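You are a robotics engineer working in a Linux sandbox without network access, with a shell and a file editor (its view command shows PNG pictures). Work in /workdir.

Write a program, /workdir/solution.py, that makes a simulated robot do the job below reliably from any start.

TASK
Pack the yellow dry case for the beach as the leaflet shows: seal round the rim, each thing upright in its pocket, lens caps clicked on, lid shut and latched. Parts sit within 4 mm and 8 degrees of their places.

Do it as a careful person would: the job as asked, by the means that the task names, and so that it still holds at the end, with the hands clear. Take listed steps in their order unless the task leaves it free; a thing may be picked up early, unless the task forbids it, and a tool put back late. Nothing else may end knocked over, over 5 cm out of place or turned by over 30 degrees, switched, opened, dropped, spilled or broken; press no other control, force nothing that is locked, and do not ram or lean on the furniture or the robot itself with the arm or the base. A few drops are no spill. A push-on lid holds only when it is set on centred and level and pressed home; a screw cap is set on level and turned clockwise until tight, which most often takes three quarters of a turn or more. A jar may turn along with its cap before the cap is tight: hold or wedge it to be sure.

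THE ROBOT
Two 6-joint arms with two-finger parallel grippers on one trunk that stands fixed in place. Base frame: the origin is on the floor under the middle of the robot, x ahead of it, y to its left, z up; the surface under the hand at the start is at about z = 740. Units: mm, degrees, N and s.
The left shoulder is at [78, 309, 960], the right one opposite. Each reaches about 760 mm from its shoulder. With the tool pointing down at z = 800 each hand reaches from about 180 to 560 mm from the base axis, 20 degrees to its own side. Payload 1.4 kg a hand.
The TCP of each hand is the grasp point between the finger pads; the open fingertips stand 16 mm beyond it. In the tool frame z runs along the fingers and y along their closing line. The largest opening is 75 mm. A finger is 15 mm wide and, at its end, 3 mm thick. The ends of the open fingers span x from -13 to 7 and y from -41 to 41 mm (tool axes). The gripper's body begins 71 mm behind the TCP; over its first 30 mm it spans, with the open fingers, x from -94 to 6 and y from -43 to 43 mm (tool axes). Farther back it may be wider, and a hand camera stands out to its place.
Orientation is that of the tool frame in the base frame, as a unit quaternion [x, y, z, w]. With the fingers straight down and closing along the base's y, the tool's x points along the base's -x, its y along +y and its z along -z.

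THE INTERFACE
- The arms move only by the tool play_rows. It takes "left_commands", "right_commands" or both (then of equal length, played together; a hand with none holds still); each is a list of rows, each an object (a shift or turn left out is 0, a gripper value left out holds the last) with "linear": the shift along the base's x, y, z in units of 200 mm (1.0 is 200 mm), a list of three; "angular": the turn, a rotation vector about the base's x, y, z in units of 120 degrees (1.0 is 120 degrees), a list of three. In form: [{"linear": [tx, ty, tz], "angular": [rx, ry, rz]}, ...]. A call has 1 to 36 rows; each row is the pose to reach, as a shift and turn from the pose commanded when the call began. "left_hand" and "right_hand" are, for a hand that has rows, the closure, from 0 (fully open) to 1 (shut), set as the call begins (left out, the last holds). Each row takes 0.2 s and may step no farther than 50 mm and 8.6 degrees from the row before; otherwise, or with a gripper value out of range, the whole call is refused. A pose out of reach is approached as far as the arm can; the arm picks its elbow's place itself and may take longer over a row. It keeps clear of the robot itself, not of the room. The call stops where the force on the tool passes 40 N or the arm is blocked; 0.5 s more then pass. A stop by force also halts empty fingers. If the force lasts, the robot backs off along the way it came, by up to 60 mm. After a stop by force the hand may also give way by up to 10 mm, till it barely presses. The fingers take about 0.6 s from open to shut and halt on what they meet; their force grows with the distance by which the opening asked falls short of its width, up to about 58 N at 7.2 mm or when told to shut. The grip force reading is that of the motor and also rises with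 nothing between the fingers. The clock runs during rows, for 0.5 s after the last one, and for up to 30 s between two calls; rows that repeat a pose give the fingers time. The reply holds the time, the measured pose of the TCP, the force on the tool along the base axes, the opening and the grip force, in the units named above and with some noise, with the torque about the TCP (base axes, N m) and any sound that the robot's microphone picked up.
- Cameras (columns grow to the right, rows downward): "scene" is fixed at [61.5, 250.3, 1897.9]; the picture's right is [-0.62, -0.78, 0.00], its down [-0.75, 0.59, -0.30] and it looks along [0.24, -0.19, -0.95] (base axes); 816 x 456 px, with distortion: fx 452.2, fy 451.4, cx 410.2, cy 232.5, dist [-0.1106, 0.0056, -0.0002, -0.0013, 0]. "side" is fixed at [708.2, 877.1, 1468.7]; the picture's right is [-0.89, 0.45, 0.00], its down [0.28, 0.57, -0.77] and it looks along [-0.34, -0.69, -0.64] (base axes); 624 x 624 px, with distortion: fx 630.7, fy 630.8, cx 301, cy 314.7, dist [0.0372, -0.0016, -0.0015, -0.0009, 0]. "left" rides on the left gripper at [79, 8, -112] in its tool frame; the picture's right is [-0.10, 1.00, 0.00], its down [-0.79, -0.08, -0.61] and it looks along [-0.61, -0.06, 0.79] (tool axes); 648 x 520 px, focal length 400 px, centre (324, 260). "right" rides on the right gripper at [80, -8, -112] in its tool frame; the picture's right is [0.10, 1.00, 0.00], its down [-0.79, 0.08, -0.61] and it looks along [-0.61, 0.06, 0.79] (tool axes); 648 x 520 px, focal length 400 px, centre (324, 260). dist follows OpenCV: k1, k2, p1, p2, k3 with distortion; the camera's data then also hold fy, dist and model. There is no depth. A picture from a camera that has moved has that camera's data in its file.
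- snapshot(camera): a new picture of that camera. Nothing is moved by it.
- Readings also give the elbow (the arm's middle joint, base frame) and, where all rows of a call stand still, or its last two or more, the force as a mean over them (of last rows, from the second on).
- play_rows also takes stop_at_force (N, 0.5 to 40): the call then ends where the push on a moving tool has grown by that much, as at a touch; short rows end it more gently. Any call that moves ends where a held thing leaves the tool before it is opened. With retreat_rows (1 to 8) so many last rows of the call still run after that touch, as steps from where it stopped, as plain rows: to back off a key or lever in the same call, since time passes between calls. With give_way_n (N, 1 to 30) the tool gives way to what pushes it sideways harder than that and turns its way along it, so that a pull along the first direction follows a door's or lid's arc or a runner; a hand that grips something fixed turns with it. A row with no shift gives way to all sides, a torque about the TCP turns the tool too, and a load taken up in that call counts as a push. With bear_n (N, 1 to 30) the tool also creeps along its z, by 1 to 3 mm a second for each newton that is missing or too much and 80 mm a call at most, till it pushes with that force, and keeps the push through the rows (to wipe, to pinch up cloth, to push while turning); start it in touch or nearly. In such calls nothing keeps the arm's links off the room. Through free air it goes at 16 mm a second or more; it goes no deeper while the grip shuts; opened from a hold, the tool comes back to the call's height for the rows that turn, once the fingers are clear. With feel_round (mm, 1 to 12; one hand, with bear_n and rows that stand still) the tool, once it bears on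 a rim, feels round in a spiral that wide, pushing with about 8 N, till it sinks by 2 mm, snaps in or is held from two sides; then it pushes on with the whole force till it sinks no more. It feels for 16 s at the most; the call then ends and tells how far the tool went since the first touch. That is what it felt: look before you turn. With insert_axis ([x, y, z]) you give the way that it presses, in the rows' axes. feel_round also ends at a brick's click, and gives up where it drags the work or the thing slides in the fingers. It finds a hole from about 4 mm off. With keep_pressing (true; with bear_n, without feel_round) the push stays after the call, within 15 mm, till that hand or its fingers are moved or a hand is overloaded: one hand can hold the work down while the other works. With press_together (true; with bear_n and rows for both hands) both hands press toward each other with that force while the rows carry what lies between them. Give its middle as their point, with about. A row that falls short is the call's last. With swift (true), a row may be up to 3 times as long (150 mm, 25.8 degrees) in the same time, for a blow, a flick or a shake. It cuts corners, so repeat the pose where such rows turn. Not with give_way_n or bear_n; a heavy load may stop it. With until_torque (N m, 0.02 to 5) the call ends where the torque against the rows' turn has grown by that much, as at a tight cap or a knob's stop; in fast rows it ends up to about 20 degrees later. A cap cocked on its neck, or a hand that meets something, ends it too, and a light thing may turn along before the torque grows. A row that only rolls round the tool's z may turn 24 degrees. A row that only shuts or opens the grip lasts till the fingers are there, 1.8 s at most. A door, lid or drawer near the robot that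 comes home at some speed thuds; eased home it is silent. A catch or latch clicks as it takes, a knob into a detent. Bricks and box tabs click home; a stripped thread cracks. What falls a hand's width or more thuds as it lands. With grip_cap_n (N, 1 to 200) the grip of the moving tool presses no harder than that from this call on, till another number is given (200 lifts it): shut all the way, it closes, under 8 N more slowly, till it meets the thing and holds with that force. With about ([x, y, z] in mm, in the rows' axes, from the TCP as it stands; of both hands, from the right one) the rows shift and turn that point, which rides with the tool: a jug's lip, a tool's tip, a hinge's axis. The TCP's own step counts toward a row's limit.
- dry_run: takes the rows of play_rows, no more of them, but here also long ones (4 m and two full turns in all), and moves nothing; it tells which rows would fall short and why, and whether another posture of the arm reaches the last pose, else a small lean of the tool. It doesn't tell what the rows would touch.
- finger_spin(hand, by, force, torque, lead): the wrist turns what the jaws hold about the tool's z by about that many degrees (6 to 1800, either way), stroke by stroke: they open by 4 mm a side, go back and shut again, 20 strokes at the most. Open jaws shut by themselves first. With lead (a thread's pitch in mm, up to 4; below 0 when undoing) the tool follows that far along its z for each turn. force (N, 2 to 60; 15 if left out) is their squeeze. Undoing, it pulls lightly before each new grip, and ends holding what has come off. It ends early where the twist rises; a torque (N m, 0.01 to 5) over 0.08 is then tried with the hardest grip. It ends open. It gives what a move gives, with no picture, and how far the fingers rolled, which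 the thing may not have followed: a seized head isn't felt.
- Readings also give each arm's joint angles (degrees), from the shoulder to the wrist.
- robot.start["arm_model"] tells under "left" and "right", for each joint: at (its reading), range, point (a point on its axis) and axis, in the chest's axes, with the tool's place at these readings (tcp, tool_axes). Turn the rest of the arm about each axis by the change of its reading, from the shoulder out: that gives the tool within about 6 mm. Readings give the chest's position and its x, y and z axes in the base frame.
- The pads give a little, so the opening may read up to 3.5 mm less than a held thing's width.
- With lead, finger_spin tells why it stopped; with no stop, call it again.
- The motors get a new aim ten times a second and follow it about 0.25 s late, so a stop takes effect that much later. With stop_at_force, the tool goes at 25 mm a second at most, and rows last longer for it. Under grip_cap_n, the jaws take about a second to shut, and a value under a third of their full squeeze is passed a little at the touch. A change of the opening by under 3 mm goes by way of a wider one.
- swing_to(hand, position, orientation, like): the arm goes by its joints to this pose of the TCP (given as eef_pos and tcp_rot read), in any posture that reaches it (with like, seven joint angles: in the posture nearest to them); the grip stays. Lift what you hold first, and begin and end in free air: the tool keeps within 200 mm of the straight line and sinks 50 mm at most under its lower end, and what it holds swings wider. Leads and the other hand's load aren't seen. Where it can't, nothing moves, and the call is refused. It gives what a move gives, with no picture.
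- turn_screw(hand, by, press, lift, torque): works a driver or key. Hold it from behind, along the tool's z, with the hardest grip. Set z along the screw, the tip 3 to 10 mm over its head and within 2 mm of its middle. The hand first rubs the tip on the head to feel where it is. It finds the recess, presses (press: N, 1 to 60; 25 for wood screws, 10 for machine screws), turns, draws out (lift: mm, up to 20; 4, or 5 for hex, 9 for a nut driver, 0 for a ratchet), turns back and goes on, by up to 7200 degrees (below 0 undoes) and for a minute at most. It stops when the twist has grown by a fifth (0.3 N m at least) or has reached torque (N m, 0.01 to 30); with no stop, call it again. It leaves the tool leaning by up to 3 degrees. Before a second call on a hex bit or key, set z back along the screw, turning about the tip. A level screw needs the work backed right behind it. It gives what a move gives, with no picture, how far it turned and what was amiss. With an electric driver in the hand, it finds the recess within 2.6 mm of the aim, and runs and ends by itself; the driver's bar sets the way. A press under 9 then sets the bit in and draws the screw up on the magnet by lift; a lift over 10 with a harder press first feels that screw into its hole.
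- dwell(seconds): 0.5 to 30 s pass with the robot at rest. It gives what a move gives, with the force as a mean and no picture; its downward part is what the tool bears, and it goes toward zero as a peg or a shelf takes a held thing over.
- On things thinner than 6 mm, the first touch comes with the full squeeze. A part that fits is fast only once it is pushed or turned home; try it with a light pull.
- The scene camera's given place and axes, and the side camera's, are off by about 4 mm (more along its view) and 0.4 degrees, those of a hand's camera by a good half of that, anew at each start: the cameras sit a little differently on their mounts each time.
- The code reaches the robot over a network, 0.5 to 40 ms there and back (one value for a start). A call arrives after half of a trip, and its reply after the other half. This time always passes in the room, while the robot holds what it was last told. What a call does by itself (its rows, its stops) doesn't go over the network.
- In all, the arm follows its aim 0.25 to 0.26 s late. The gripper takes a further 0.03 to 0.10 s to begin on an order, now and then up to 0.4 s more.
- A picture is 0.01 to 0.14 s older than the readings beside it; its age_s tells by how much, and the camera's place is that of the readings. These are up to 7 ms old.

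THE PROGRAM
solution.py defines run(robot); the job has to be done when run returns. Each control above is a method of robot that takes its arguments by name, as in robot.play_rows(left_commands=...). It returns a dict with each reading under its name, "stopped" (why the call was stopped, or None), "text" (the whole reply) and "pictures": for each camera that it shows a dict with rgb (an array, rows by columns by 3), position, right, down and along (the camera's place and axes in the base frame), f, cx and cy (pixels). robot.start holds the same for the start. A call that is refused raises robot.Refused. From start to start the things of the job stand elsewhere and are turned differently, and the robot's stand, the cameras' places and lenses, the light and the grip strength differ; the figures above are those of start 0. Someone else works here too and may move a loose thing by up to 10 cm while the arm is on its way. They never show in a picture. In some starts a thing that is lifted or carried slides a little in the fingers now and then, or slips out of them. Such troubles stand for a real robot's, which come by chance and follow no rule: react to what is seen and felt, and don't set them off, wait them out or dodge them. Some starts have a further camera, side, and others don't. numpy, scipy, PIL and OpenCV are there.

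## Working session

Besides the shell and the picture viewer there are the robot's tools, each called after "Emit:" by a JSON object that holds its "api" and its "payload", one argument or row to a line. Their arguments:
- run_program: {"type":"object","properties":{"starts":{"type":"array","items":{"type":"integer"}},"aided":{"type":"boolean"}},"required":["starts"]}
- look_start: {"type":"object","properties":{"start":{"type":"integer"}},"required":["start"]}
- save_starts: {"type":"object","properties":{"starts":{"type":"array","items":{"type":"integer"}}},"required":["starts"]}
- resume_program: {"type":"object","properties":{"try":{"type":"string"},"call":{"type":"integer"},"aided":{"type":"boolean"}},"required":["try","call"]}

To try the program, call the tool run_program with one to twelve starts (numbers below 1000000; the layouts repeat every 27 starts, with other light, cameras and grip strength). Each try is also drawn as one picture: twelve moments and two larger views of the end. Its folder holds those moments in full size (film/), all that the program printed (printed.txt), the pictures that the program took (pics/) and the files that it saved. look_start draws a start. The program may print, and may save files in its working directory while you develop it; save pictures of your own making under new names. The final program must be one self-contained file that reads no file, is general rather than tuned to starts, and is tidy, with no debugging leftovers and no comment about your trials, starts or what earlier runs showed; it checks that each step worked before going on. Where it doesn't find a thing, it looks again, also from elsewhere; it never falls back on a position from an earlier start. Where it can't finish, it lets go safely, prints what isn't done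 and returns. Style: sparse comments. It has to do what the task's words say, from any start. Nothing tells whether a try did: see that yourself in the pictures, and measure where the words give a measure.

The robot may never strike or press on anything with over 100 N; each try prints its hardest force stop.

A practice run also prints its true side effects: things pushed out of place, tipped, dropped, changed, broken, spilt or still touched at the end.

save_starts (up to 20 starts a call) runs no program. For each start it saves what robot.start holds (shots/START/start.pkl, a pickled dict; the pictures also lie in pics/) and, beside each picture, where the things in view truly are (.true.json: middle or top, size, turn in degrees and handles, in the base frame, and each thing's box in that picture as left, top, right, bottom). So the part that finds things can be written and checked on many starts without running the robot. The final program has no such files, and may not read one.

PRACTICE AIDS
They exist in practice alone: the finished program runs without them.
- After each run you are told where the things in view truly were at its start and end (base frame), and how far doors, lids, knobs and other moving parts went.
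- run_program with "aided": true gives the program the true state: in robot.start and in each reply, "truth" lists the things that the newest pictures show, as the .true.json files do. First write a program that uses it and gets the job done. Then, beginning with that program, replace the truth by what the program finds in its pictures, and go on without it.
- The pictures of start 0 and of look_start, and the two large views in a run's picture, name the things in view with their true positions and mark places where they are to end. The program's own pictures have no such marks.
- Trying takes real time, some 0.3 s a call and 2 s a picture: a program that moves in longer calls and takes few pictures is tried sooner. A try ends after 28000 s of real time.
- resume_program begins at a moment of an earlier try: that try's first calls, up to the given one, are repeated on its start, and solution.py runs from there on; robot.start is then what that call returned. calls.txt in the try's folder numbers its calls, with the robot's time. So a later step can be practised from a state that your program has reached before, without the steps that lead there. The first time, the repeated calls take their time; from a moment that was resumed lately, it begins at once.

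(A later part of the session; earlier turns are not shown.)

```bash
cd /workdir && cat src/i_close.py
```

```text
# ---------------------------------------------------------------- lid and latches

class Flap:
    """The lid or a latch. It is held across its width, so that it can pivot between the pads."""

    def __init__(self, world, side=0):
        self.world, self.side, self.name = world, side, "latch" if side else "lid"
        self.point, self.width = ((0, -5, 49), 30) if side else ((0, -105, 52), 44)
        self.tried = []

    @property
    def angle(self):
        return self.world.latches[self.side] if self.side else self.world.lid

    @angle.setter
    def angle(self, angle):
        if self.side:
            self.world.latches[self.side] = angle
        else:
            self.world.lid = angle

    def frame(self, angle):
        return latch_frame(self.side, angle) if self.side else lid_frame(angle)

    def tool(self, angle, yaw, tilt):
        return self.world.case @ tool(apply(self.frame(angle), self.point), yaw, tilt) @ shift(z=-10)

    def angle_at(self, T):
        """Its angle when the pads hold it with the tool at T."""
        angles = np.arange(-10, 130, 0.5)
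        points = (self.world.case @ self.frame(angles) @ [*self.point, 1])[:, :3]
        return angles[norm(points - apply(T, (0, 0, 10)), axis=1).argmin()]

    def plan(self, arm, end):
        """The cheapest run of the tool's tilt along the arc: (cost, yaw, angles, tilts)."""
        start, tilts = self.angle, np.arange(-30, 111, 2.5)
        angles = np.linspace(start, end, int(abs(end - start) / 8) + 2)
        change = (tilts[:, None] - tilts) / 5
        plans = []
        for yaw in (90, -90):
            total, before = None, []
            for k, self.angle in enumerate(angles):
                poses, around = self.tool(self.angle, yaw, tilts), self.world.fixtures()
                cost = pose_costs(arm, poses, np.full(len(tilts), self.width + 12), around, 0, 0, 5, k in (0, len(angles) - 1))
                cost += (tilts / 150) ** 2
                if k:
                    ways = total + np.where(abs(change) > 3, np.inf, 0.05 * change ** 2)
                    before.append(ways.argmin(1))
                    cost += ways.min(1)
                total = cost
            path = [total.argmin()]
            for back in before[::-1]:
                path.insert(0, back[path[0]])
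            plans.append((total.min(), yaw, angles, tilts[path]))
        self.angle = start
        return min(plans, key=lambda p: p[0])

    def sighting(self, arm):
        """How far the lid's handle is seen off its reckoned place."""
        T = self.world.case @ self.frame(self.angle)
        fit = Fit([shape_source(arm.look(), LID)], T, (2.5, 2.5, 4, 0.3, 0.3, 0.3), T @ shift(*self.point))
        NOTE("handle", d=fit.step @ fit.basis, fit=fit)
        return apply(fit.T, self.point) - apply(T, self.point) if fit.quality > 0.45 else np.zeros(3)

    def grab(self, arm, yaw, angles, tilts):
        """Takes hold at the start of a plan; gives the tool's poses along it."""
        self.world.park(self.world.other(arm), PARK_TURNS[-1])
        arm.travel(way_out(self.tool(angles[0], yaw, tilts[0]), 45, 0), self.world.solids(arm), self.width + 14)
        off = np.zeros(3) if self.side else self.sighting(arm)
        stations = np.arange(4 * len(angles) - 3) / 4
        fine = [np.interp(stations, range(len(angles)), values) for values in (angles, tilts)]
        poses = [shift(*off * angle / angles[0]) @ self.tool(angle, yaw, tilt) for angle, tilt in zip(*fine)]
        if not arm.move(poses[0], 6) and norm(gap(arm.pose, poses[0])[:3]) < 7:
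            arm.settle(poses[0], 0.8, 2)
            arm.grip(self.width - 3.4, 5)
        return poses

    def is_held(self, arm):
        return abs(arm.opening - self.width) < 2

    def follow(self, arm, poses):
        """Goes on through the poses for as long as the flap comes along; tells whether it got to the last."""
        def follows():
            return self.is_held(arm) and norm(gap(arm.read, arm.command)[:3]) < 24

        nearest = np.argmin([norm(gap(arm.true(arm.command), T)) for T in poses])
        for first in range(nearest + 1, len(poses), 8):
            if not follows() or arm.play([arm.aim(T) for T in poses[first:first + 8]]) or not follows():
                return False
            self.angle = self.angle_at(arm.pose)
            NOTE("swing", at=self.angle, lead=gap(arm.read, arm.command)[:3] @ self.world.case[:3, :3], width=arm.opening)
        return follows()

    def release(self, arm):
        arm.relax()
        arm.grip(self.width + 14, 4)
        arm.move(way_out(arm.pose, 45, 0), 8)

    def shut(self, ends):
        """Takes the flap to the first of these angles that a hand can follow it to; tells whether it clicked."""
        for end in ends:
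            plans = {arm: self.plan(arm, end) for arm in self.world.arms}
            arm = min(plans, key=lambda a: plans[a][0] + 2 * self.tried.count(a))
            cost, *plan = plans[arm]
            if np.isfinite(cost):
                break
        else:
            raise Setback("no hand can follow the %s" % self.name)
        NOTE("plan", name=self.name, hand=arm.hand, end=end, yaw=plan[0], tilts=plan[2][[0, -1]])
        self.tried.append(arm)
        clicks = arm.clicks
        with suppress(Setback):
            self.follow(arm, self.grab(arm, *plan))
            if self.side and self.is_held(arm):
                # The wrist is the softest joint, so the push is made by bending it.
                lever = arm.pose[:3, :3] @ (WRIST - (0, 0, WRIST_LINK))
                press_home(arm, np.cross(lever, self.world.case[:3, 0]) / 78 + (0, 0, 0.2), clicks, 42, 9 + 2 * len(self.tried))
        self.release(arm)
        return arm.clicks > clicks


def is_shut(world):
    """Whether the lid's yellow handle shows at the front of the case."""
    handle = np.array(list(itertools.product(range(-16, 17, 4), (-106, -102, -98), [56])))
    view, case = world.view_case((0, -70, LIP_Z))
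    colours = colours_at(view, apply(case, handle))
    return len(colours) > 0 and np.mean(colours[:, 0] > 1.8 * colours[:, 2]) > 0.7


def shut_lid(world):
    lid = Flap(world)
    for _ in range(4):
        with suppress(Setback):
            world.view_case((0, 20, LIP_Z))
            lid.shut(range(0, 40, 3))
        lid.angle = 0
        with suppress(Setback):
            if is_shut(world):
                return
        lid.angle = LID_OPEN
    raise Setback("the lid does not shut")


def latch_angle(world, side):
    """The widest angle at which a view from above shows the latch's black tip."""
    view, case = world.view_case((side * 55, -105, 45))
    tip = np.array(list(itertools.product(range(-10, 11, 4), [-5], (47, 50))))
    for angle in range(LATCH_OPEN, 0, -5):
        colours = colours_at(view, apply(case @ latch_frame(side, angle), tip))
        if len(colours) and np.mean(colours.max(1) < 0.48) > 0.6:
            return angle
    return 0


def shut_latch(world, side):
    latch = Flap(world, side)
    with suppress(Setback):
        world.view_case((side * 55, -80, LIP_Z))
    for _ in range(6):
        if latch.shut((0, 4, 8, 12)):
            latch.angle = 0
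            return
        latch.angle = max(latch_angle(world, side), 5)
        NOTE("latch", angle=latch.angle)
    raise Setback("a latch does not catch")


# ---------------------------------------------------------------- the job

def run(robot):
    world = World(robot)
    try:
        world.survey()
        NOTE("ck", world=world)
        finish(world)
    except (Setback, robot.Refused) as trouble:
        missing = [place[0] for place in PLACES if place not in world.filled]
        missing += ["lid"] * bool(world.lid) + ["latch" for angle in world.latches.values() if angle]
        print("Stopped: %s. Not done: %s." % (trouble, ", ".join(missing)))
    for arm in world.arms:
        try:
            world.park(arm)
        except Setback as trouble:
            print("The %s arm stays where it is: %s." % (arm.hand, trouble))


def finish(world):
    for place in PLACES:
        if place not in world.filled:
            pack(world, place)
    shut_lid(world)
    for side in (-1, 1):
        shut_latch(world, side)
    print("The case is packed, shut and latched.")
```

```bash
cd /workdir && sed -n 1,330p src/f_world.py
```

```text
# ---------------------------------------------------------------- what is where

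@lru_cache
def rim_points(name):
    a, b, height = SHAPES[name].size / (2, 2, 1)
    if name == "seal":
        rims = [rectangle_edges((0, 0), half, 0, GREY, spacing, 0) for half, spacing in (((136, 93), 12), ((a, 8), 400))]
    elif SHAPES[name].is_round:
        rims = [circle_edges((0, 0), a, z, GREY, 12) for z in (0, height)]
    else:
        rims = [rectangle_edges((0, 0), (a, b), z, GREY, min(12, 2 * a), 0) for z in (0, height)]
    return np.vstack(rims)[:, :3]


class Thing:
    def __init__(self, name, T):
        self.name, self.T, self.shape = name, T, SHAPES[name]
        self.is_sure, self.may_be_upended, self.failed_grips, self.origin = T is not None, False, [], np.zeros(2)

    @property
    def centre(self):
        return apply(self.T, (0, 0, self.shape.height / 2))

    @property
    def foot(self):
        return np.r_[self.centre[:2], self.balls(self.T)[:, 2].min()]

    def is_alike(self, T, U):
        return norm(Thing(self.name, T).centre - Thing(self.name, U).centre) < 10 and T[:3, 2] @ U[:3, 2] > 0.97

    def misgivings(self, poses):
        """A cost for tool poses that are turned much like one that failed."""
        return sum(2 * np.exp(3 * ((poses * T)[..., :3, :3].sum((-1, -2)) - 3)) for T in self.failed_grips)

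    def solids(self, margin=0.0):
        if self.name == "seal":
            return [Solid(self.T @ shift(*at), (-a, -b, 0), (a, b, 12), margin=margin) for a, b, at in SEAL_BARS]
        a, b, height = self.shape.size / (2, 2, 1)
        return [Solid(self.T, (-a, -b, 0), (a, b, height), self.shape.is_round, margin)]

    def balls(self, T):
        """Points on the thing's edges if it stood at T, as balls."""
        points = apply(T, rim_points(self.name))
        return np.c_[points, np.zeros(len(points))]


def lid_solids(T):
    return [Solid(T, (-134, -91, LID_TOP - 4), (134, 91, LID_TOP)), Solid(T, (-22, -111, 48), (22, -90, 56)),
            *[Solid(T @ shift(side * LATCH_X), (-15, -101, 48), (15, -90, 54)) for side in (-1, 1)],
            *[Solid(T @ shift(*at), (1 - a, 1 - b, 47), (a - 1, b - 1, LID_TOP - 2)) for a, b, at in SEAL_BARS[:4]]]


def latch_solids(T):
    return [Solid(T, (-15, -8, 0), (15, -2, 56)), Solid(T, (-15, -8, 0), (15, 5, 40))]


def tray_solids(T):
    (a, b), (c, d) = LIP, LIP_OUTER
    solids = [Solid(T, (-BODY[0], -BODY[1], 0), (*BODY, FOAM_Z)), Solid(T, (-100, 96, 20), (100, 108, 54))]
    for S in (T, T @ rot(2, 180)):
        solids += [Solid(S, (a, -d, 0), (c, d, LIP_Z)), Solid(S, (-c, b, 0), (c, d, LIP_Z))]
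    return solids + [Solid(T @ shift(side * LATCH_X), (-22, -108, 12), (22, -94, 30)) for side in (-1, 1)]


def fine_grain(view, thing):
    return min(max(thing.shape.size.max() / 36, norm(thing.centre - view.eye) / 220), 4)


class World:
    """Keeps the places of everything, and calibrates the arms by what they see."""

    def __init__(self, robot):
        self.robot, self.state = robot, dict(robot.start)
        self.arms = [Arm(robot, hand, self.state) for hand in HANDS]
        self.case = self.leaflet = self.scene = None
        self.scene_error = np.eye(4)
        self.loose, self.filled = [], []
        self.lid, self.latches = LID_OPEN, {-1: LATCH_OPEN, 1: LATCH_OPEN}
        self.wall_y, self.front_x, self.stand_leeway = -520.0, 150, 36
        self.covariance = np.diag(np.square(ERROR_SPREAD * 2 + [7, 7, 0.6]))

    # ---- obstacles

    def other(self, arm):
        return self.arms[arm is self.arms[0]]

    def packed(self):
        return [Thing(name, self.case @ shift(x, y, z)) for name, x, y, z in self.filled]

    def room_solids(self):
        base = np.eye(4)
        solids = [Solid(base, (-999, -1500, 0), (1500, 1500, TABLE_Z)),
                  Solid(base, (-200, -420, 793), (161, 420, 853), margin=4), Solid(base, (-70, -40, 0), (10, 40, 1400)),
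                  Solid(base, (-999, -1500, 0), (1500, self.wall_y, 1400))]
        if self.leaflet is not None:
            solids.append(Solid(self.leaflet @ LEAFLET_LEAN, (-212, 0, 0), (212, 4, 298), margin=10))
        return solids

    def case_solids(self, lid=True, latches=(-1, 1)):
        if self.case is None:
            return []
        solids = tray_solids(self.case) + [s for thing in self.packed() for s in thing.solids()]
        solids += [s for side in latches for s in latch_solids(self.case @ latch_frame(side, self.latches[side]))]
        return solids + lid_solids(self.case @ lid_frame(self.lid)) * lid

    def fixtures(self, but=(), **parts):
        """Everything that stands about, except the given things."""
        return self.room_solids() + self.case_solids(**parts) + [
            s for thing in self.loose if thing not in but for s in thing.solids(1.5 * (thing.name != "stand"))]

    def solids(self, arm=None, but=(), **parts):
        """The same with the other arm."""
        return self.fixtures(but, **parts) + [
            s for a in self.arms if a is not arm for s in a.solids(a.pose)]

    def shelves(self):
        """The bodies of the case and the stand, each with the height and colour of its top."""
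        stands = [(thing.solids()[0], TABLE_Z + thing.shape.height, WOOD) for thing in self.loose if thing.name == "stand"]
        return [(tray_solids(self.case)[0], TABLE_Z + FOAM_Z, FOAM)] + stands

    def surface(self, point):
        """Height and colour of what is under a point."""
        below = np.r_[point[:2], TABLE_Z + 9]
        return next((top for body, *top in self.shelves() if body.distance(below) < 0), (TABLE_Z, GREY))

    def ground(self, thing):
        return GREY if thing.shape.is_large else self.surface(thing.centre)[1]

    def above_shelves(self, solids):
        return [s for s in solids if all(s.distance(body.T[:3, 3]) > -8.5 for body, _, _ in self.shelves())]

    def sunk(self, thing):
        """How deep the thing's foot stands in a slot or pocket."""
        return 0 if thing.shape.is_large else max(self.surface(thing.centre)[0] - max(thing.foot[2], TABLE_Z), 0)

    def stands_free(self, thing):
        return thing.foot[2] < TABLE_Z + 6 and lean_of(thing.T) < 20 and not self.sunk(thing)

    def riders(self, stand):
        return [t for t in self.loose if stand.name == "stand" and t is not stand and self.surface(t.centre)[1] == WOOD]

    def bedded(self, name, T, most=5):
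        """The pose laid flat on what is under it; None if that is too much of a change."""
        thing, up = Thing(name, T), T[2, :3]
        up = up * ((1, 1, 0) if thing.shape.is_round and abs(up[2]) < 0.7 else abs(up) == abs(up).max())
        thing.T = shift(*thing.centre) @ exp6(np.r_[0, 0, 0, np.cross(T[:3, :3] @ up, UP) / RAD]) @ shift(*-thing.centre) @ T
        B = shift(z=(TABLE_Z if thing.shape.is_large else self.surface(thing.centre)[0]) - thing.foot[2]) @ thing.T
        return B if abs(thing.balls(B) - thing.balls(T)).max() < most else None

    def screens(self, arm=None, but=()):
        """What blocks the view; the lid is clear."""
        return self.solids(arm, but, lid=False)[1:]

    # ---- calibration

    def correct(self, arm, view, fit):
        """Kalman update of the joint errors and the case's place. Gives the case's pose as this view shows it."""
        seen = arm.mount @ inv(view.T) @ fit.T
        x = prior = np.r_[self.arms[0].errors, self.arms[1].errors, self.case[:2, 3], yaw_of(self.case)]
        own = slice(0, 12) if arm is self.arms[0] else slice(12, 24)

        def misfit(x):
            return log6(inv(flat(*x[24:])) @ arm.true(view.read, x[own]) @ seen)

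        noise = 3 * fit.covariance + np.diag(np.square([1.1, 1.1, 0.9, 0.2, 0.2, 0.2]))
        P = self.covariance + np.diag(np.square(([0.015] * 6 + [0] * 6) * 2 + [0.15, 0.15, 0.05]))
        for k in range(3):
            r = misfit(x)
            H = np.array([misfit(x + 0.01 * e) - r for e in np.eye(len(x))]).T * 100
            if k == 0 and r @ np.linalg.solve(H @ P @ H.T + noise, r) > 45:
                NOTE("case moved", r=r)
                P += np.diag(np.square([0] * 24 + [50, 50, 20]))
            K = P @ H.T @ inv(H @ P @ H.T + noise)
            x = prior - K @ (r + H @ (prior - x))
        self.covariance = P - K @ H @ P
        self.arms[0].errors, self.arms[1].errors, self.case = x[:12], x[12:24], flat(*x[24:])
        view.T = arm.true(view.read) @ arm.mount
        return arm.true(view.read) @ seen

    def fit_mount(self, arm, view):
        fit = Fit([finger_source(view, arm.opening)], np.eye(4), (1.4, 1.4, 2.5, 0.2, 0.2, 0.2), arm.mount)
        if fit.quality > 0.5:
            arm.mount = inv(fit.T) @ arm.mount
        return fit.quality > 0.5

    def fit_case(self, view, extra=(), but=(), doubt=1.0):
        """Edge fit of the case, widening the search if need be; None if it is not seen."""
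        things = self.loose + self.packed() * bool(self.lid)
        screens = [s for thing in things if thing not in but for s in thing.solids()] + list(extra)
        source = case_source(view, self.filled, screens + self.room_solids()[1:2], not self.lid)
        spread = np.array([1.5, 1.5, 1.2, 0.3, 0.3, 0.5])
        fit = Fit([source], self.case, spread * doubt)
        if fit.quality < 0.62:
            turns = rot(2, yaw_of(self.case) + np.arange(-24, 25, 3))
            starts = [self.case]
            for _, T in search(view, CASE, self.case[:2, 3], 125, turns, 4, screens)[:1]:
                # Either the case has shifted, or the camera points another way than is read.
                a, b = (apply(C, (0, 0, FOAM_Z)) - view.eye for C in (self.case, T))
                swivel = exp6(np.r_[0, 0, 0, np.cross(a, b) / (a @ b) / RAD]) @ rot(2, yaw_of(inv(self.case) @ T))
                starts += [T, shift(*view.eye) @ swivel @ shift(*-view.eye) @ self.case][:2 if doubt > 3 else 1]
            wide = [Fit([source], T, spread * [3, 3, doubt, doubt, doubt, 3]) for T in starts]
            fit = max([fit] + [f for f in wide if f.count > 70], key=lambda f: f.quality + 0.08 * (f is fit))
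        NOTE("case", fit=fit, d=log6(inv(self.case) @ fit.T))
        return fit if fit.quality > 0.5 and fit.count > 30 else None

    def follow_case(self, arm, view, thing):
        """If the thing is at the case, sets the view so that it shows the case just where it is reckoned to be."""
        if self.shelves()[0][0].distance(thing.centre) < 60:
            fit = self.fit_case(view, but=[thing], doubt=1.5)
            if fit:
                seen = self.correct(arm, view, fit)
                view.T = self.case @ inv(seen) @ view.T

    def view_case(self, point, arm=None):
        """Takes a fresh fix of the case, looking at a point of it. Gives the view and the case's pose in it."""
        views = []
        for distance in (270, 310, 350):
            arm, view = self.look_at(apply(self.case, point), distance, (), views, arm)
            views.append(view)
            fit = self.fit_case(view, doubt=1.5)
            if fit:
                return view, self.correct(arm, view, fit)
        raise Setback("the %s case is not to be seen" % ("open" if self.lid else "shut"))

    def calibrate(self, arm):
        """Looks at the case from postures that differ as much as possible."""
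        if not self.fit_mount(arm, arm.view_of(self.robot.start["pictures"][arm.hand])):
            self.fit_mount(arm, arm.look())
        used, good = [], 0
        while good < 5:
            if len(used) == 10:
                raise Setback("the %s camera does not find the case" % arm.hand)
            distance, room = ((340, 50), (290, 40), (250, 30))[min(good, 2)]
            poses = self.vantages(arm, apply(self.case, (0, 0, FOAM_Z)), (distance, distance + 60), room)
            q = ik(arm.base, poses) * [3, 2, 2, 1.5, 1.5, 1]
            k = norm(q[:, None] - used, axis=2).min(1).argmax() if used else 0
            used.append(q[k])
            arm.travel(poses[k], self.solids(arm), 75, pace=40 if good else 18)
            view = arm.look()
            fit = self.fit_case(view, doubt=(6, 3.5, 2.5, 2, 2)[good])
            if fit:
                self.correct(arm, view, fit)
                good += 1

    # ---- looking

    def vantages(self, arm, point, distances, room=20, but=(), steepest=42):
        """Clear poses whose camera looks at the point, the most downward views first."""
        eye, ray = arm.mount[:3, 3], arm.mount[:3, :3] @ (0, -0.28, 0.96)
        away = point - arm.base[:3, 3]
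        heading = np.arctan2(away[1], away[0]) / RAD
        yaw, lean, side = np.mgrid[-100:101:20, -15:61:7.5, -20:21:20].reshape(3, -1)
        turns = rot(2, heading) @ rot(1, -lean) @ rot(0, side) @ rot(2, yaw) @ rot(1, 180)
        poses = np.vstack([shift(*point) @ turns @ shift(*-(eye + d * ray)) for d in distances])
        slant = np.arccos(-poses[:, 2, :3] @ ray) / RAD
        keep = (arm.slack(poses) > 7) & (slant < steepest)
        poses = poses[keep][np.argsort(slant[keep] + 0.12 * abs(ik(arm.base, poses[keep])[:, 5]))]
        poses = poses[arm.room(poses, 75, self.solids(arm), enough=room + 1.0) > room]
        eyes = (poses @ arm.mount)[:, :3, 3]
        walls = [solid_planes(s, 6) for s in self.solids(arm, but)[1:] if s.distance(point) > 12]
        open_view = ~hidden(eyes, point, walls)
        if not open_view.any() and steepest < 60:
            return self.vantages(arm, point, [*distances, max(distances) + 80], room, but, steepest + 10)
        if not len(poses):
            raise Setback("nowhere to look from")
        return poses[open_view] if open_view.any() else poses

    def park(self, arm, turn=0):
        if norm(gap(arm.pose, arm.park_pose(turn))) > 25:
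            arm.travel(arm.park_pose(turn), self.solids(arm))

    def make_way(self, arm, T):
        """Turns the other arm away if it is near where this one is to work."""
        other = self.other(arm)
        if arm.room(T, 75, other.solids(other.pose), enough=80.0)[0] < 80:
            self.park(other, PARK_TURNS[-1])

    def view_scene(self, rank=0):
        """A picture from above, with the arms where they hide least (or second least, and so on)."""
        x, y = np.mgrid[200:720:25, -450:700:25].reshape(2, -1)
        eye = np.array(self.robot.start["pictures"]["scene"]["position"])
        for arm in self.arms:
            def cover(turn):
                bodies = [solid_planes(s) for s in arm.solids(arm.park_pose(turn))]
                return hidden(np.c_[x, y, TABLE_Z + 0 * x], eye, bodies).sum()
            self.park(arm, sorted(PARK_TURNS, key=cover)[rank % 3])
        picture = self.robot.snapshot(camera="scene")["pictures"]["scene"]
        return View(picture, self.scene_error @ camera_pose(picture))

    def find_furniture(self):
        sightings = []
        for attempt in range(3):
            view, screens = self.view_scene(-attempt), self.screens()
            sightings += [(fit, view, screens) for fit in case_fits(view, screens)]
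            self.leaflet = leaflet_pose(view, screens) if self.leaflet is None else self.leaflet
            if self.leaflet is not None and any(fit.quality > 0.55 for fit, _, _ in sightings):
                break
        if not sightings:
            raise Setback("the case is not to be seen")
        fit, self.scene, screens = max(sightings, key=lambda s: s[0].quality)
        self.case = fit.T
        self.front_x = table_front(self.scene, screens + self.case_solids())

    def screens_near(self, thing, radius, arm):
        but = [thing] + [rider for rider in self.riders(thing) if rider.name == "phone"]
        screens = [s for s in self.screens(arm, but) if s.distance(thing.centre) < radius + 330]
        return screens if self.sunk(thing) > 4 else [s for s in screens if s.distance(thing.foot) > 4]

    def fit_thing(self, view, thing, T, screens, spread, pivot):
        """Edge fit by the thing's colours; where shade or clutter spoil that, by any edges, which counts for less."""
        fit = Fit([shape_source(view, thing.shape, screens, ground=self.ground(Thing(thing.name, T)))], T, spread, pivot)
        if fit.quality > 0.6:
            return fit
        plain = Fit([shape_source(view, thing.shape, screens, ground=None)], T, spread, pivot)
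        plain.quality -= 0.15
        return max(fit, plain, key=lambda f: f.quality)

    def match(self, view, thing, radius, screens):
        """Merit and pose of the best match for the thing: as it was or, given a radius, upright on the table."""
        shape, sunk = thing.shape, self.sunk(thing) > 4
        grain = max(shape.size.max() / 90, norm(thing.centre - view.eye) / 170)
        bedded = self.bedded(thing.name, thing.T)
        if radius:
            found = search(view, shape, thing.foot[:2], radius, turns_for(shape, grain), grain, screens)
            found = [f for f in found if f[0] > 0.42 and self.is_vacant(thing, f[1])]
        else:
            was = Thing(thing.name, thing.T if bedded is None else bedded)
            found = search(view, shape, was.foot[:2], 10, [shift(*-was.foot) @ was.T], grain, screens, was.foot[2], self.ground(was))
```

```bash
cd /workdir && sed -n 331,620p src/f_world.py
```

```text
            found = [f for f in found[:2] if f[0] > 0.42]
            if not any(score > 0.6 for score, _ in found):
                found.append((0.55, was.T))

        def refined(T):
            tilts = (0.3, 0.3) if radius or bedded is not None else (5, 0.3) if sunk else (3, 3)
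            spin = 0 if shape.is_round and abs(T[2, 2]) > 0.9 else 250 / shape.size.max()
            level = shift(*Thing(thing.name, T).foot) @ rot(2, yaw_of(T))
            return self.fit_thing(view, thing, T, screens, (2, 2, 1.2, *tilts, spin), level)

        fits = [(score + fit.quality, fit) for score, T in found[:3] for fit in [refined(T)]]
        merit, fit = max(fits, key=lambda f: f[0], default=(0, None))
        NOTE("spot", name=thing.name, radius=radius, merit=round(merit, 2), fit=fit)
        return (merit, fit.T) if fit and fit.quality > 0.45 else (0, None)

    def spot(self, view, thing, radius=0, arm=None, least=1.22):
        """The thing's pose in this view; None if it is not there, or if what is there may as well be another."""
        screens = self.screens_near(thing, radius, arm)
        merit, T = self.match(view, thing, radius, screens)
        if merit > least and radius and thing.name in LOOK_ALIKES:
            rivals = [Thing(name, T) for name in LOOK_ALIKES if name != thing.name]
            least = max(self.match(view, rival, 0, screens)[0] for rival in rivals) + 0.1
        return T if merit > least else None

    def slot_of(self, thing):
        """The thing's pose in the stand's frame if it stands in a slot of its kind, or else None."""
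        lies = inv(self.find("stand").T) @ thing.T
        for name, x, y in STAND_SLOTS:
            if name == thing.name and norm(lies[:2, 3] - (x, y)) < 25 and lean_of(lies) < 25 and self.sunk(thing) > 4:
                return flat(x, y, yaw_of(lies) - wrap(yaw_of(lies), 180), STAND_FLOOR_Z)
        return None

    def overlean(self, thing, poses):
        """How far pads at these poses lean the thing outward beyond its slot's play, which wedges it in the stand."""
        slot = self.slot_of(thing)
        if slot is None:
            return 0
        outward = self.find("stand").T[:3, 1] * slot[1, 3]
        lean = -np.arcsin(poses[..., 2, 1] * np.sign(poses[..., :3, 1] @ outward)) / RAD
        return np.maximum(lean - SLOT_PLAY[thing.name], 0)

    def spot_in_slot(self, view, thing, slot, arm):
        """Seen edge-on, a thing in the stand is placed by the stand; its own edges only tell how it leans."""
        stand = self.find("stand")
        source, spread = shape_source(view, BARE_STAND, self.screens(arm, [stand])), np.array([3, 3, 1.5, 0.4, 0.4, 1.5])
        starts = [Fit([source], flat(*stand.T[:2, 3], yaw_of(stand.T)), spread * wide).T for wide in (1, (4, 4, 3, 1, 1, 2))]
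        fit = max((Fit([source], T, spread) for T in starts), key=lambda f: f.quality)
        NOTE("slot", d=log6(inv(stand.T) @ fit.T), fit=fit)
        if fit.quality < 0.5:
            return None
        self.put(stand, fit.T)
        T, screens = fit.T @ slot, self.screens(arm, [thing])
        fits = [self.fit_thing(view, thing, T @ rot(0, lean), screens, (0.1, 0.7, 0.1, 4, 0.1, 0.5), T) for lean in (0, -10, 10)]
        fit = max(fits, key=lambda f: f.quality + 0.15 * (f is fits[0]))
        NOTE("spot", name=thing.name, fit=fit)
        return fit.T if fit.quality > 0.35 else None

    def likeness(self, view, thing, screens):
        """How much the picture looks like the thing, just where it is."""
        shape, foot = thing.shape, thing.foot
        found = search(view, shape, foot[:2], 3, [shift(*-foot) @ thing.T], fine_grain(view, thing), screens, foot[2],
                       self.ground(thing), by_edges=True)
        return found[0][0] if found else 0.2

    def guesses(self, view, thing, radius, screens):
        """Poses for a thing that may lie any way up on the table, the stand or the case, the best first."""
        shape, point, grain = thing.shape, thing.centre, fine_grain(view, thing)
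        found = []
        for z, ground in [(TABLE_Z, GREY)] + [top for body, *top in self.shelves() if body.distance(point) < radius]:
            above = screens if z == TABLE_Z else self.above_shelves(screens)
            found += [(score + 0.08 * (abs(rest[2, :3]).max() > 0.99), T) for rest in shape.tumbles(30)
                      for score, T in search(view, shape, point[:2], radius, turns_for(shape, grain, rest), grain, above, z, ground, by_edges=True)
                      if T[0, 3] > self.front_x and self.surface(Thing(thing.name, T).centre)[0] == z]
        return [T for _, T in sorted(found, key=lambda f: -f[0])[:10]]

    def weigh(self, view, thing, T, screens, eye, depth):
        """Refines a guessed pose, most freely along the ray from the eye; gives its merit and the new pose."""
        guess = Thing(thing.name, T)
        ray = guess.centre - eye
        pivot = shift(*guess.centre) @ rot(2, np.arctan2(ray[1], ray[0]) / RAD) @ rot(1, np.arccos(ray[2] / norm(ray)) / RAD)
        screens = screens if self.surface(guess.centre)[0] == TABLE_Z else self.above_shelves(screens)
        fit = self.fit_thing(view, thing, T, screens, np.r_[2.3, 2.3, depth, np.full(3, min(400 / thing.shape.size[0], 6))], pivot)
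        merit = self.likeness(view, Thing(thing.name, fit.T), screens) + fit.quality * min(fit.count / 30, 1)
        twins = [solid_planes(t.solids()[0]) for t in self.loose + self.packed() if t.name == thing.name and t is not thing]
        points = (thing.balls(fit.T)[:, :3] + Thing(thing.name, fit.T).centre) / 2
        borrowed = hidden(1.3 * points - 0.3 * view.eye, view.eye, twins).mean()
        return merit - self.oddness(thing, fit.T) - 0.3 * borrowed, fit.T

    def spot_fallen(self, view, thing, radius, arm, hints=()):
        """The pose of a thing that may lie anyhow, tested and ranged by a second view; None if it is not there."""
        screens = [s for s in self.screens(arm, [thing]) if s.distance(thing.centre) < radius + 330]
        poses = self.guesses(view, thing, radius, screens) + [T for T in hints if norm(T[:2, 3] - thing.centre[:2]) < radius]
        firsts = sorted((self.weigh(view, thing, T, screens, view.eye, 5) for T in poses), key=lambda f: -f[0])
        firsts = [(merit, T) for k, (merit, T) in enumerate(firsts)
                  if merit > 0.8 and (k < 5 or any(thing.is_alike(T, hint) for hint in hints))]
        NOTE("guess", name=thing.name, merits=np.array([100 * f[0] for f in firsts]))
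        if not firsts:
            return None
        second = self.look_at(Thing(thing.name, firsts[0][1]).centre, 250, [thing], [view], arm)[1]
        self.follow_case(arm, second, thing)
        both = [(first + merit, T) for first, guess in firsts for merit, T in [self.weigh(second, thing, guess, screens, view.eye, 10)]]
        both = [(merit + 0.3 * any(thing.is_alike(T, hint) for hint in hints), T) for merit, T in both]
        merit, T = max(both, key=lambda f: f[0])
        laid = self.bedded(thing.name, T, 18)
        if laid is not None:
            (leaning, _), (lying, laid) = (self.match(second, Thing(thing.name, pose), 0, screens) for pose in (T, laid))
            T = laid if lying > max(leaning - 0.15, 1) else T
        bedded = self.bedded(thing.name, T)
        NOTE("fallen", name=thing.name, merits=np.array([100 * f[0] for f in both]), at=Thing(thing.name, T).centre, up=T[2, :3], bedded=bedded is not None)
        return None if merit < 2.2 else T if bedded is None else bedded

    def oddness(self, thing, T):
        """What speaks against a pose: it leans, stands on its head, hangs in the air, or runs into something solid."""
        hollows = [Thing(name, self.case @ shift(x, y, z)) for name, x, y, z in set(POCKETS) - set(self.filled)]
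        hollows += [Thing(name, self.find("stand").T @ shift(x, y, STAND_FLOOR_Z)) for name, x, y in STAND_SLOTS]
        balls, solids = thing.balls(T), self.fixtures([thing])
        outside = clearance(balls[:, None], [hollow.solids()[0] for hollow in hollows]) > 4
        room = clearance(balls[:, None], solids)
        misfit = max(room.min() - 6, -room[outside].min(initial=0) - 6, 0)
        return min(misfit / 20, 0.4) + 0.15 * (outside.all() and self.bedded(thing.name, T) is None) + 0.1 * (T[2, 2] < -0.5)

    def is_vacant(self, thing, T):
        """Whether the thing could stand at T without running into another."""
        but = [t for t in self.loose if t is thing or not t.is_sure] + self.riders(thing)
        balls = thing.balls(T)
        if thing.name != "seal":
            plan = np.vstack([balls, balls.mean(0)]) * (1, 1, 0, 0)
            balls = np.vstack([plan + (0, 0, TABLE_Z + z, 0) for z in (7, min(thing.shape.height, 35))])
        return T[0, 3] > self.front_x and clearance(balls[None], self.fixtures(but, lid=False)[4:])[0] > -5

    def find(self, name):
        return next((thing for thing in self.loose if thing.name == name), None)

    def put(self, thing, T):
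        """Takes note of a new pose; what stands in the stand goes with it."""
        for rider in self.riders(thing):
            rider.T = T @ inv(thing.T) @ rider.T
        thing.T, thing.is_sure = T, True
        self.wall_y = min(self.wall_y, T[1, 3] - 235)

    def check_others(self, view, arm, but=None):
        """Follows the things that stand in plain view, in case one has been moved."""
        for thing in self.loose:
            ray = thing.centre - view.eye
            if thing is but or not self.stands_free(thing) or norm(ray) > 480 or ray[2] > -0.5 * norm(ray):
                continue
            if view.sees(thing.balls(thing.T)[:, :3] + UP, self.screens(arm, [thing] + self.riders(thing))).mean() > 0.8:
                for radius in (0, 115) if thing.is_sure else (25,):
                    T = self.spot(view, thing, radius, arm)
                    if T is not None:
                        self.put(thing, flat(*T[:2, 3], yaw_of(T)))
                        break

    def look_at(self, point, distance, but=(), earlier=(), arm=None):
        """A picture of the point from another side than the earlier ones; a thing is looked at aslant."""
        arm = arm or min(self.arms, key=lambda a: norm(point - a.base[:3, 3]))
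        self.park(self.other(arm))
        poses = self.vantages(arm, point, (distance, distance + 50), but=but)
        eyes = (poses @ arm.mount)[:, :2, 3]
        apart = np.minimum(0.6 * distance, 2 * norm(eyes - point[:2], axis=1) + distance * (not but))
        for view in earlier:
            apart = np.minimum(apart, norm(eyes - view.eye[:2], axis=1))
        arm.travel(poses[apart.argmax()], self.solids(arm), 75)
        return arm, arm.look()

    def leads(self, view, thing):
        """Likely upright poses of the thing anywhere on the table in the scene picture."""
        shape, grain = thing.shape, 5 if thing.shape.is_large else 3.2
        screens = self.screens(but=[t for t in self.loose if t is thing or not t.is_sure] + self.riders(thing))
        found = sweep(view, shape, (self.front_x, -560), (860, 920), 370, turns_for(shape, grain), grain, screens)
        return [f for f in found[:10] if self.is_vacant(thing, f[1])]

    def changes(self, thing):
        """Places where the scene picture has changed by about the thing's size, the likeliest first."""
        before, now = self.scene, self.view_scene()
        old, new = (cv2.GaussianBlur(view.tones, (0, 0), 0.8) for view in (before, now))
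        change = np.maximum(new - cv2.dilate(old, None), cv2.erode(old, None) - new).max(2)
        x, y = np.mgrid[self.front_x - 20:900:4, -620:960:4]
        points = np.dstack([x, y, TABLE_Z + 15 + 0 * x])
        for body, z, _ in self.shelves():
            points[body.distance(points) < 0, 2] = z + 12
        seen = now.sees(points.reshape(-1, 3), self.solids()[len(self.fixtures()):]).reshape(x.shape)
        change = np.clip(View.sample(change, now.project(points)) / 0.12 - 0.5, 0, 1) * seen
        change = cv2.GaussianBlur(change, (0, 0), thing.shape.size.max() / 10)
        peaks = (change >= cv2.dilate(change, np.ones((15, 15)))) & (change > max(0.25 * change.max(), 0.02))
        odds = change[peaks] / (1 + 3 * (norm(points[peaks, :2] - thing.origin, axis=1) < 15))
        NOTE("changes", at=points[peaks][np.argsort(-odds)[:4], :2].tolist(), odds=np.sort(100 * odds)[::-1][:4])
        return points[peaks][np.argsort(-odds)[:3]]

    def blind_spots(self, count):
        """Middles of the largest patches near the things that the scene camera does not see."""
        x, y = np.mgrid[self.front_x + 40:760:20, -500:850:20].reshape(2, -1)
        points = np.c_[x, y, TABLE_Z + 8 + 0 * x]
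        points = points[clearance(np.c_[points, 0 * x][:, None], self.fixtures()[1:]) > 20]
        points = points[~self.scene.sees(points, self.screens())]
        weight = sum(np.exp(-norm(points - thing.centre, axis=1) / 100) for thing in self.loose) + np.full(len(points), 0.02)
        near, spots = norm(points[:, None] - points, axis=2) < 110, []
        while len(spots) < count and weight.any():
            k = (near @ weight).argmax()
            spots.append(points[k])
            weight[near[k]] = 0
        return spots

    def likely_places(self, thing):
        """Points to look for a thing at, each with a radius: where the scene camera suggests, and at last everywhere."""
        last = [] if thing.T is None else [(thing.centre, 125)]
        if thing.is_sure:
            changes = [(point, 25 + 0.4 * thing.shape.size.max()) for point in self.changes(thing)]
            yield from changes + last + changes + [(apply(self.case, (0, 0, FOAM_Z)), 140)]
        yield from ((T[:3, 3], 70) for score, T in self.leads(self.view_scene(), thing)[:4] if score > 0.55)
        yield from last + [(point, 130) for point in self.blind_spots(3)]
        yield from ((T[:3, 3], 70) for _, T in self.leads(self.view_scene(-1), thing)[:3])
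        yield from (((x, y, TABLE_Z), 130) for x in range(self.front_x + 90, 760, 190) for y in range(-420, 800, 200))

    def seek(self, thing, hints=()):
        """Finds a thing that is not where it was thought to be; the hints are poses that it may well have."""
        last, views, stands = thing.T, [], thing.name == "stand" or not thing.is_sure
        riders = [(rider, inv(last) @ rider.T) for rider in self.riders(thing)]
        self.loose = [t for t in self.loose if t not in dict(riders)]
        for point, radius in self.likely_places(thing):
            thing.T = flat(*point[:2], 0, max(point[2] - thing.shape.height / 2, TABLE_Z))
            with suppress(Setback):
                arm, view = self.look_at(thing.centre, 400 if thing.name == "seal" else 290, [thing], views)
                views.append(view)
                self.follow_case(arm, view, thing)
                T = self.spot(view, thing, radius, arm, 1.3 if stands else 1.6)
                if T is None and not stands:
                    T = self.spot_fallen(view, thing, radius, arm, hints)
                    T = self.spot(view, thing, radius, arm, 1.3) if T is None else T
                if T is not None:
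                    self.put(thing, T)
                    thing.may_be_upended |= lean_of(T) > 40
                    for rider, seat in riders:
                        rider.T = T @ seat
                        self.loose.append(rider)
                    self.check_others(view, arm, thing)
                    return
        raise Setback("the %s is not to be found" % thing.name)

    def place_roughly(self):
        """Shares out the scene picture's best matches among the things; gives those that got none."""
        names = ["stand"] + [place[0] for place in PLACES if SHAPES[place[0]].turn != 360]
        found = sorted(((score + (name in names[:2]), name, T) for name in set(names)
                        for score, T in self.leads(self.scene, Thing(name, None))), key=lambda f: -f[0])
        for _, name, T in found:
            if name in names and self.is_vacant(Thing(name, T), T):
                names.remove(name)
                self.loose.append(Thing(name, T))
        return [Thing(name, None) for name in names]

    def survey(self):
        self.find_furniture()
        unplaced, before = self.place_roughly(), self.case
        for arm in self.arms:
            self.park(self.other(arm))
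            self.calibrate(arm)
        self.scene_error = self.case @ inv(before)
        if self.leaflet is not None:
            self.leaflet = self.scene_error @ self.leaflet
        for thing in self.loose:
            thing.T, thing.is_sure = self.scene_error @ thing.T, False
        doubtful = sorted(self.loose, key=lambda t: (t.name != "stand", t.T[1, 3]))
        for thing in doubtful:
            if not thing.is_sure:
                arm, view = self.look_at(thing.centre, 400 if thing.name == "seal" else 330, [thing])
                T = self.spot(view, thing, 25, arm)
                if T is not None:
                    self.put(thing, flat(*T[:2, 3], yaw_of(T)))
                    self.fill_stand(thing)
                self.check_others(view, arm, thing)
        self.loose = [thing for thing in self.loose if thing.is_sure]
        for thing in [t for t in doubtful if not t.is_sure] + unplaced:
            self.seek(thing)
            self.loose.append(thing)
            self.fill_stand(thing)

    def fill_stand(self, thing):
        if thing.name == "stand":
            self.loose += [Thing(name, thing.T @ shift(x, y, STAND_FLOOR_Z)) for name, x, y in STAND_SLOTS]
```

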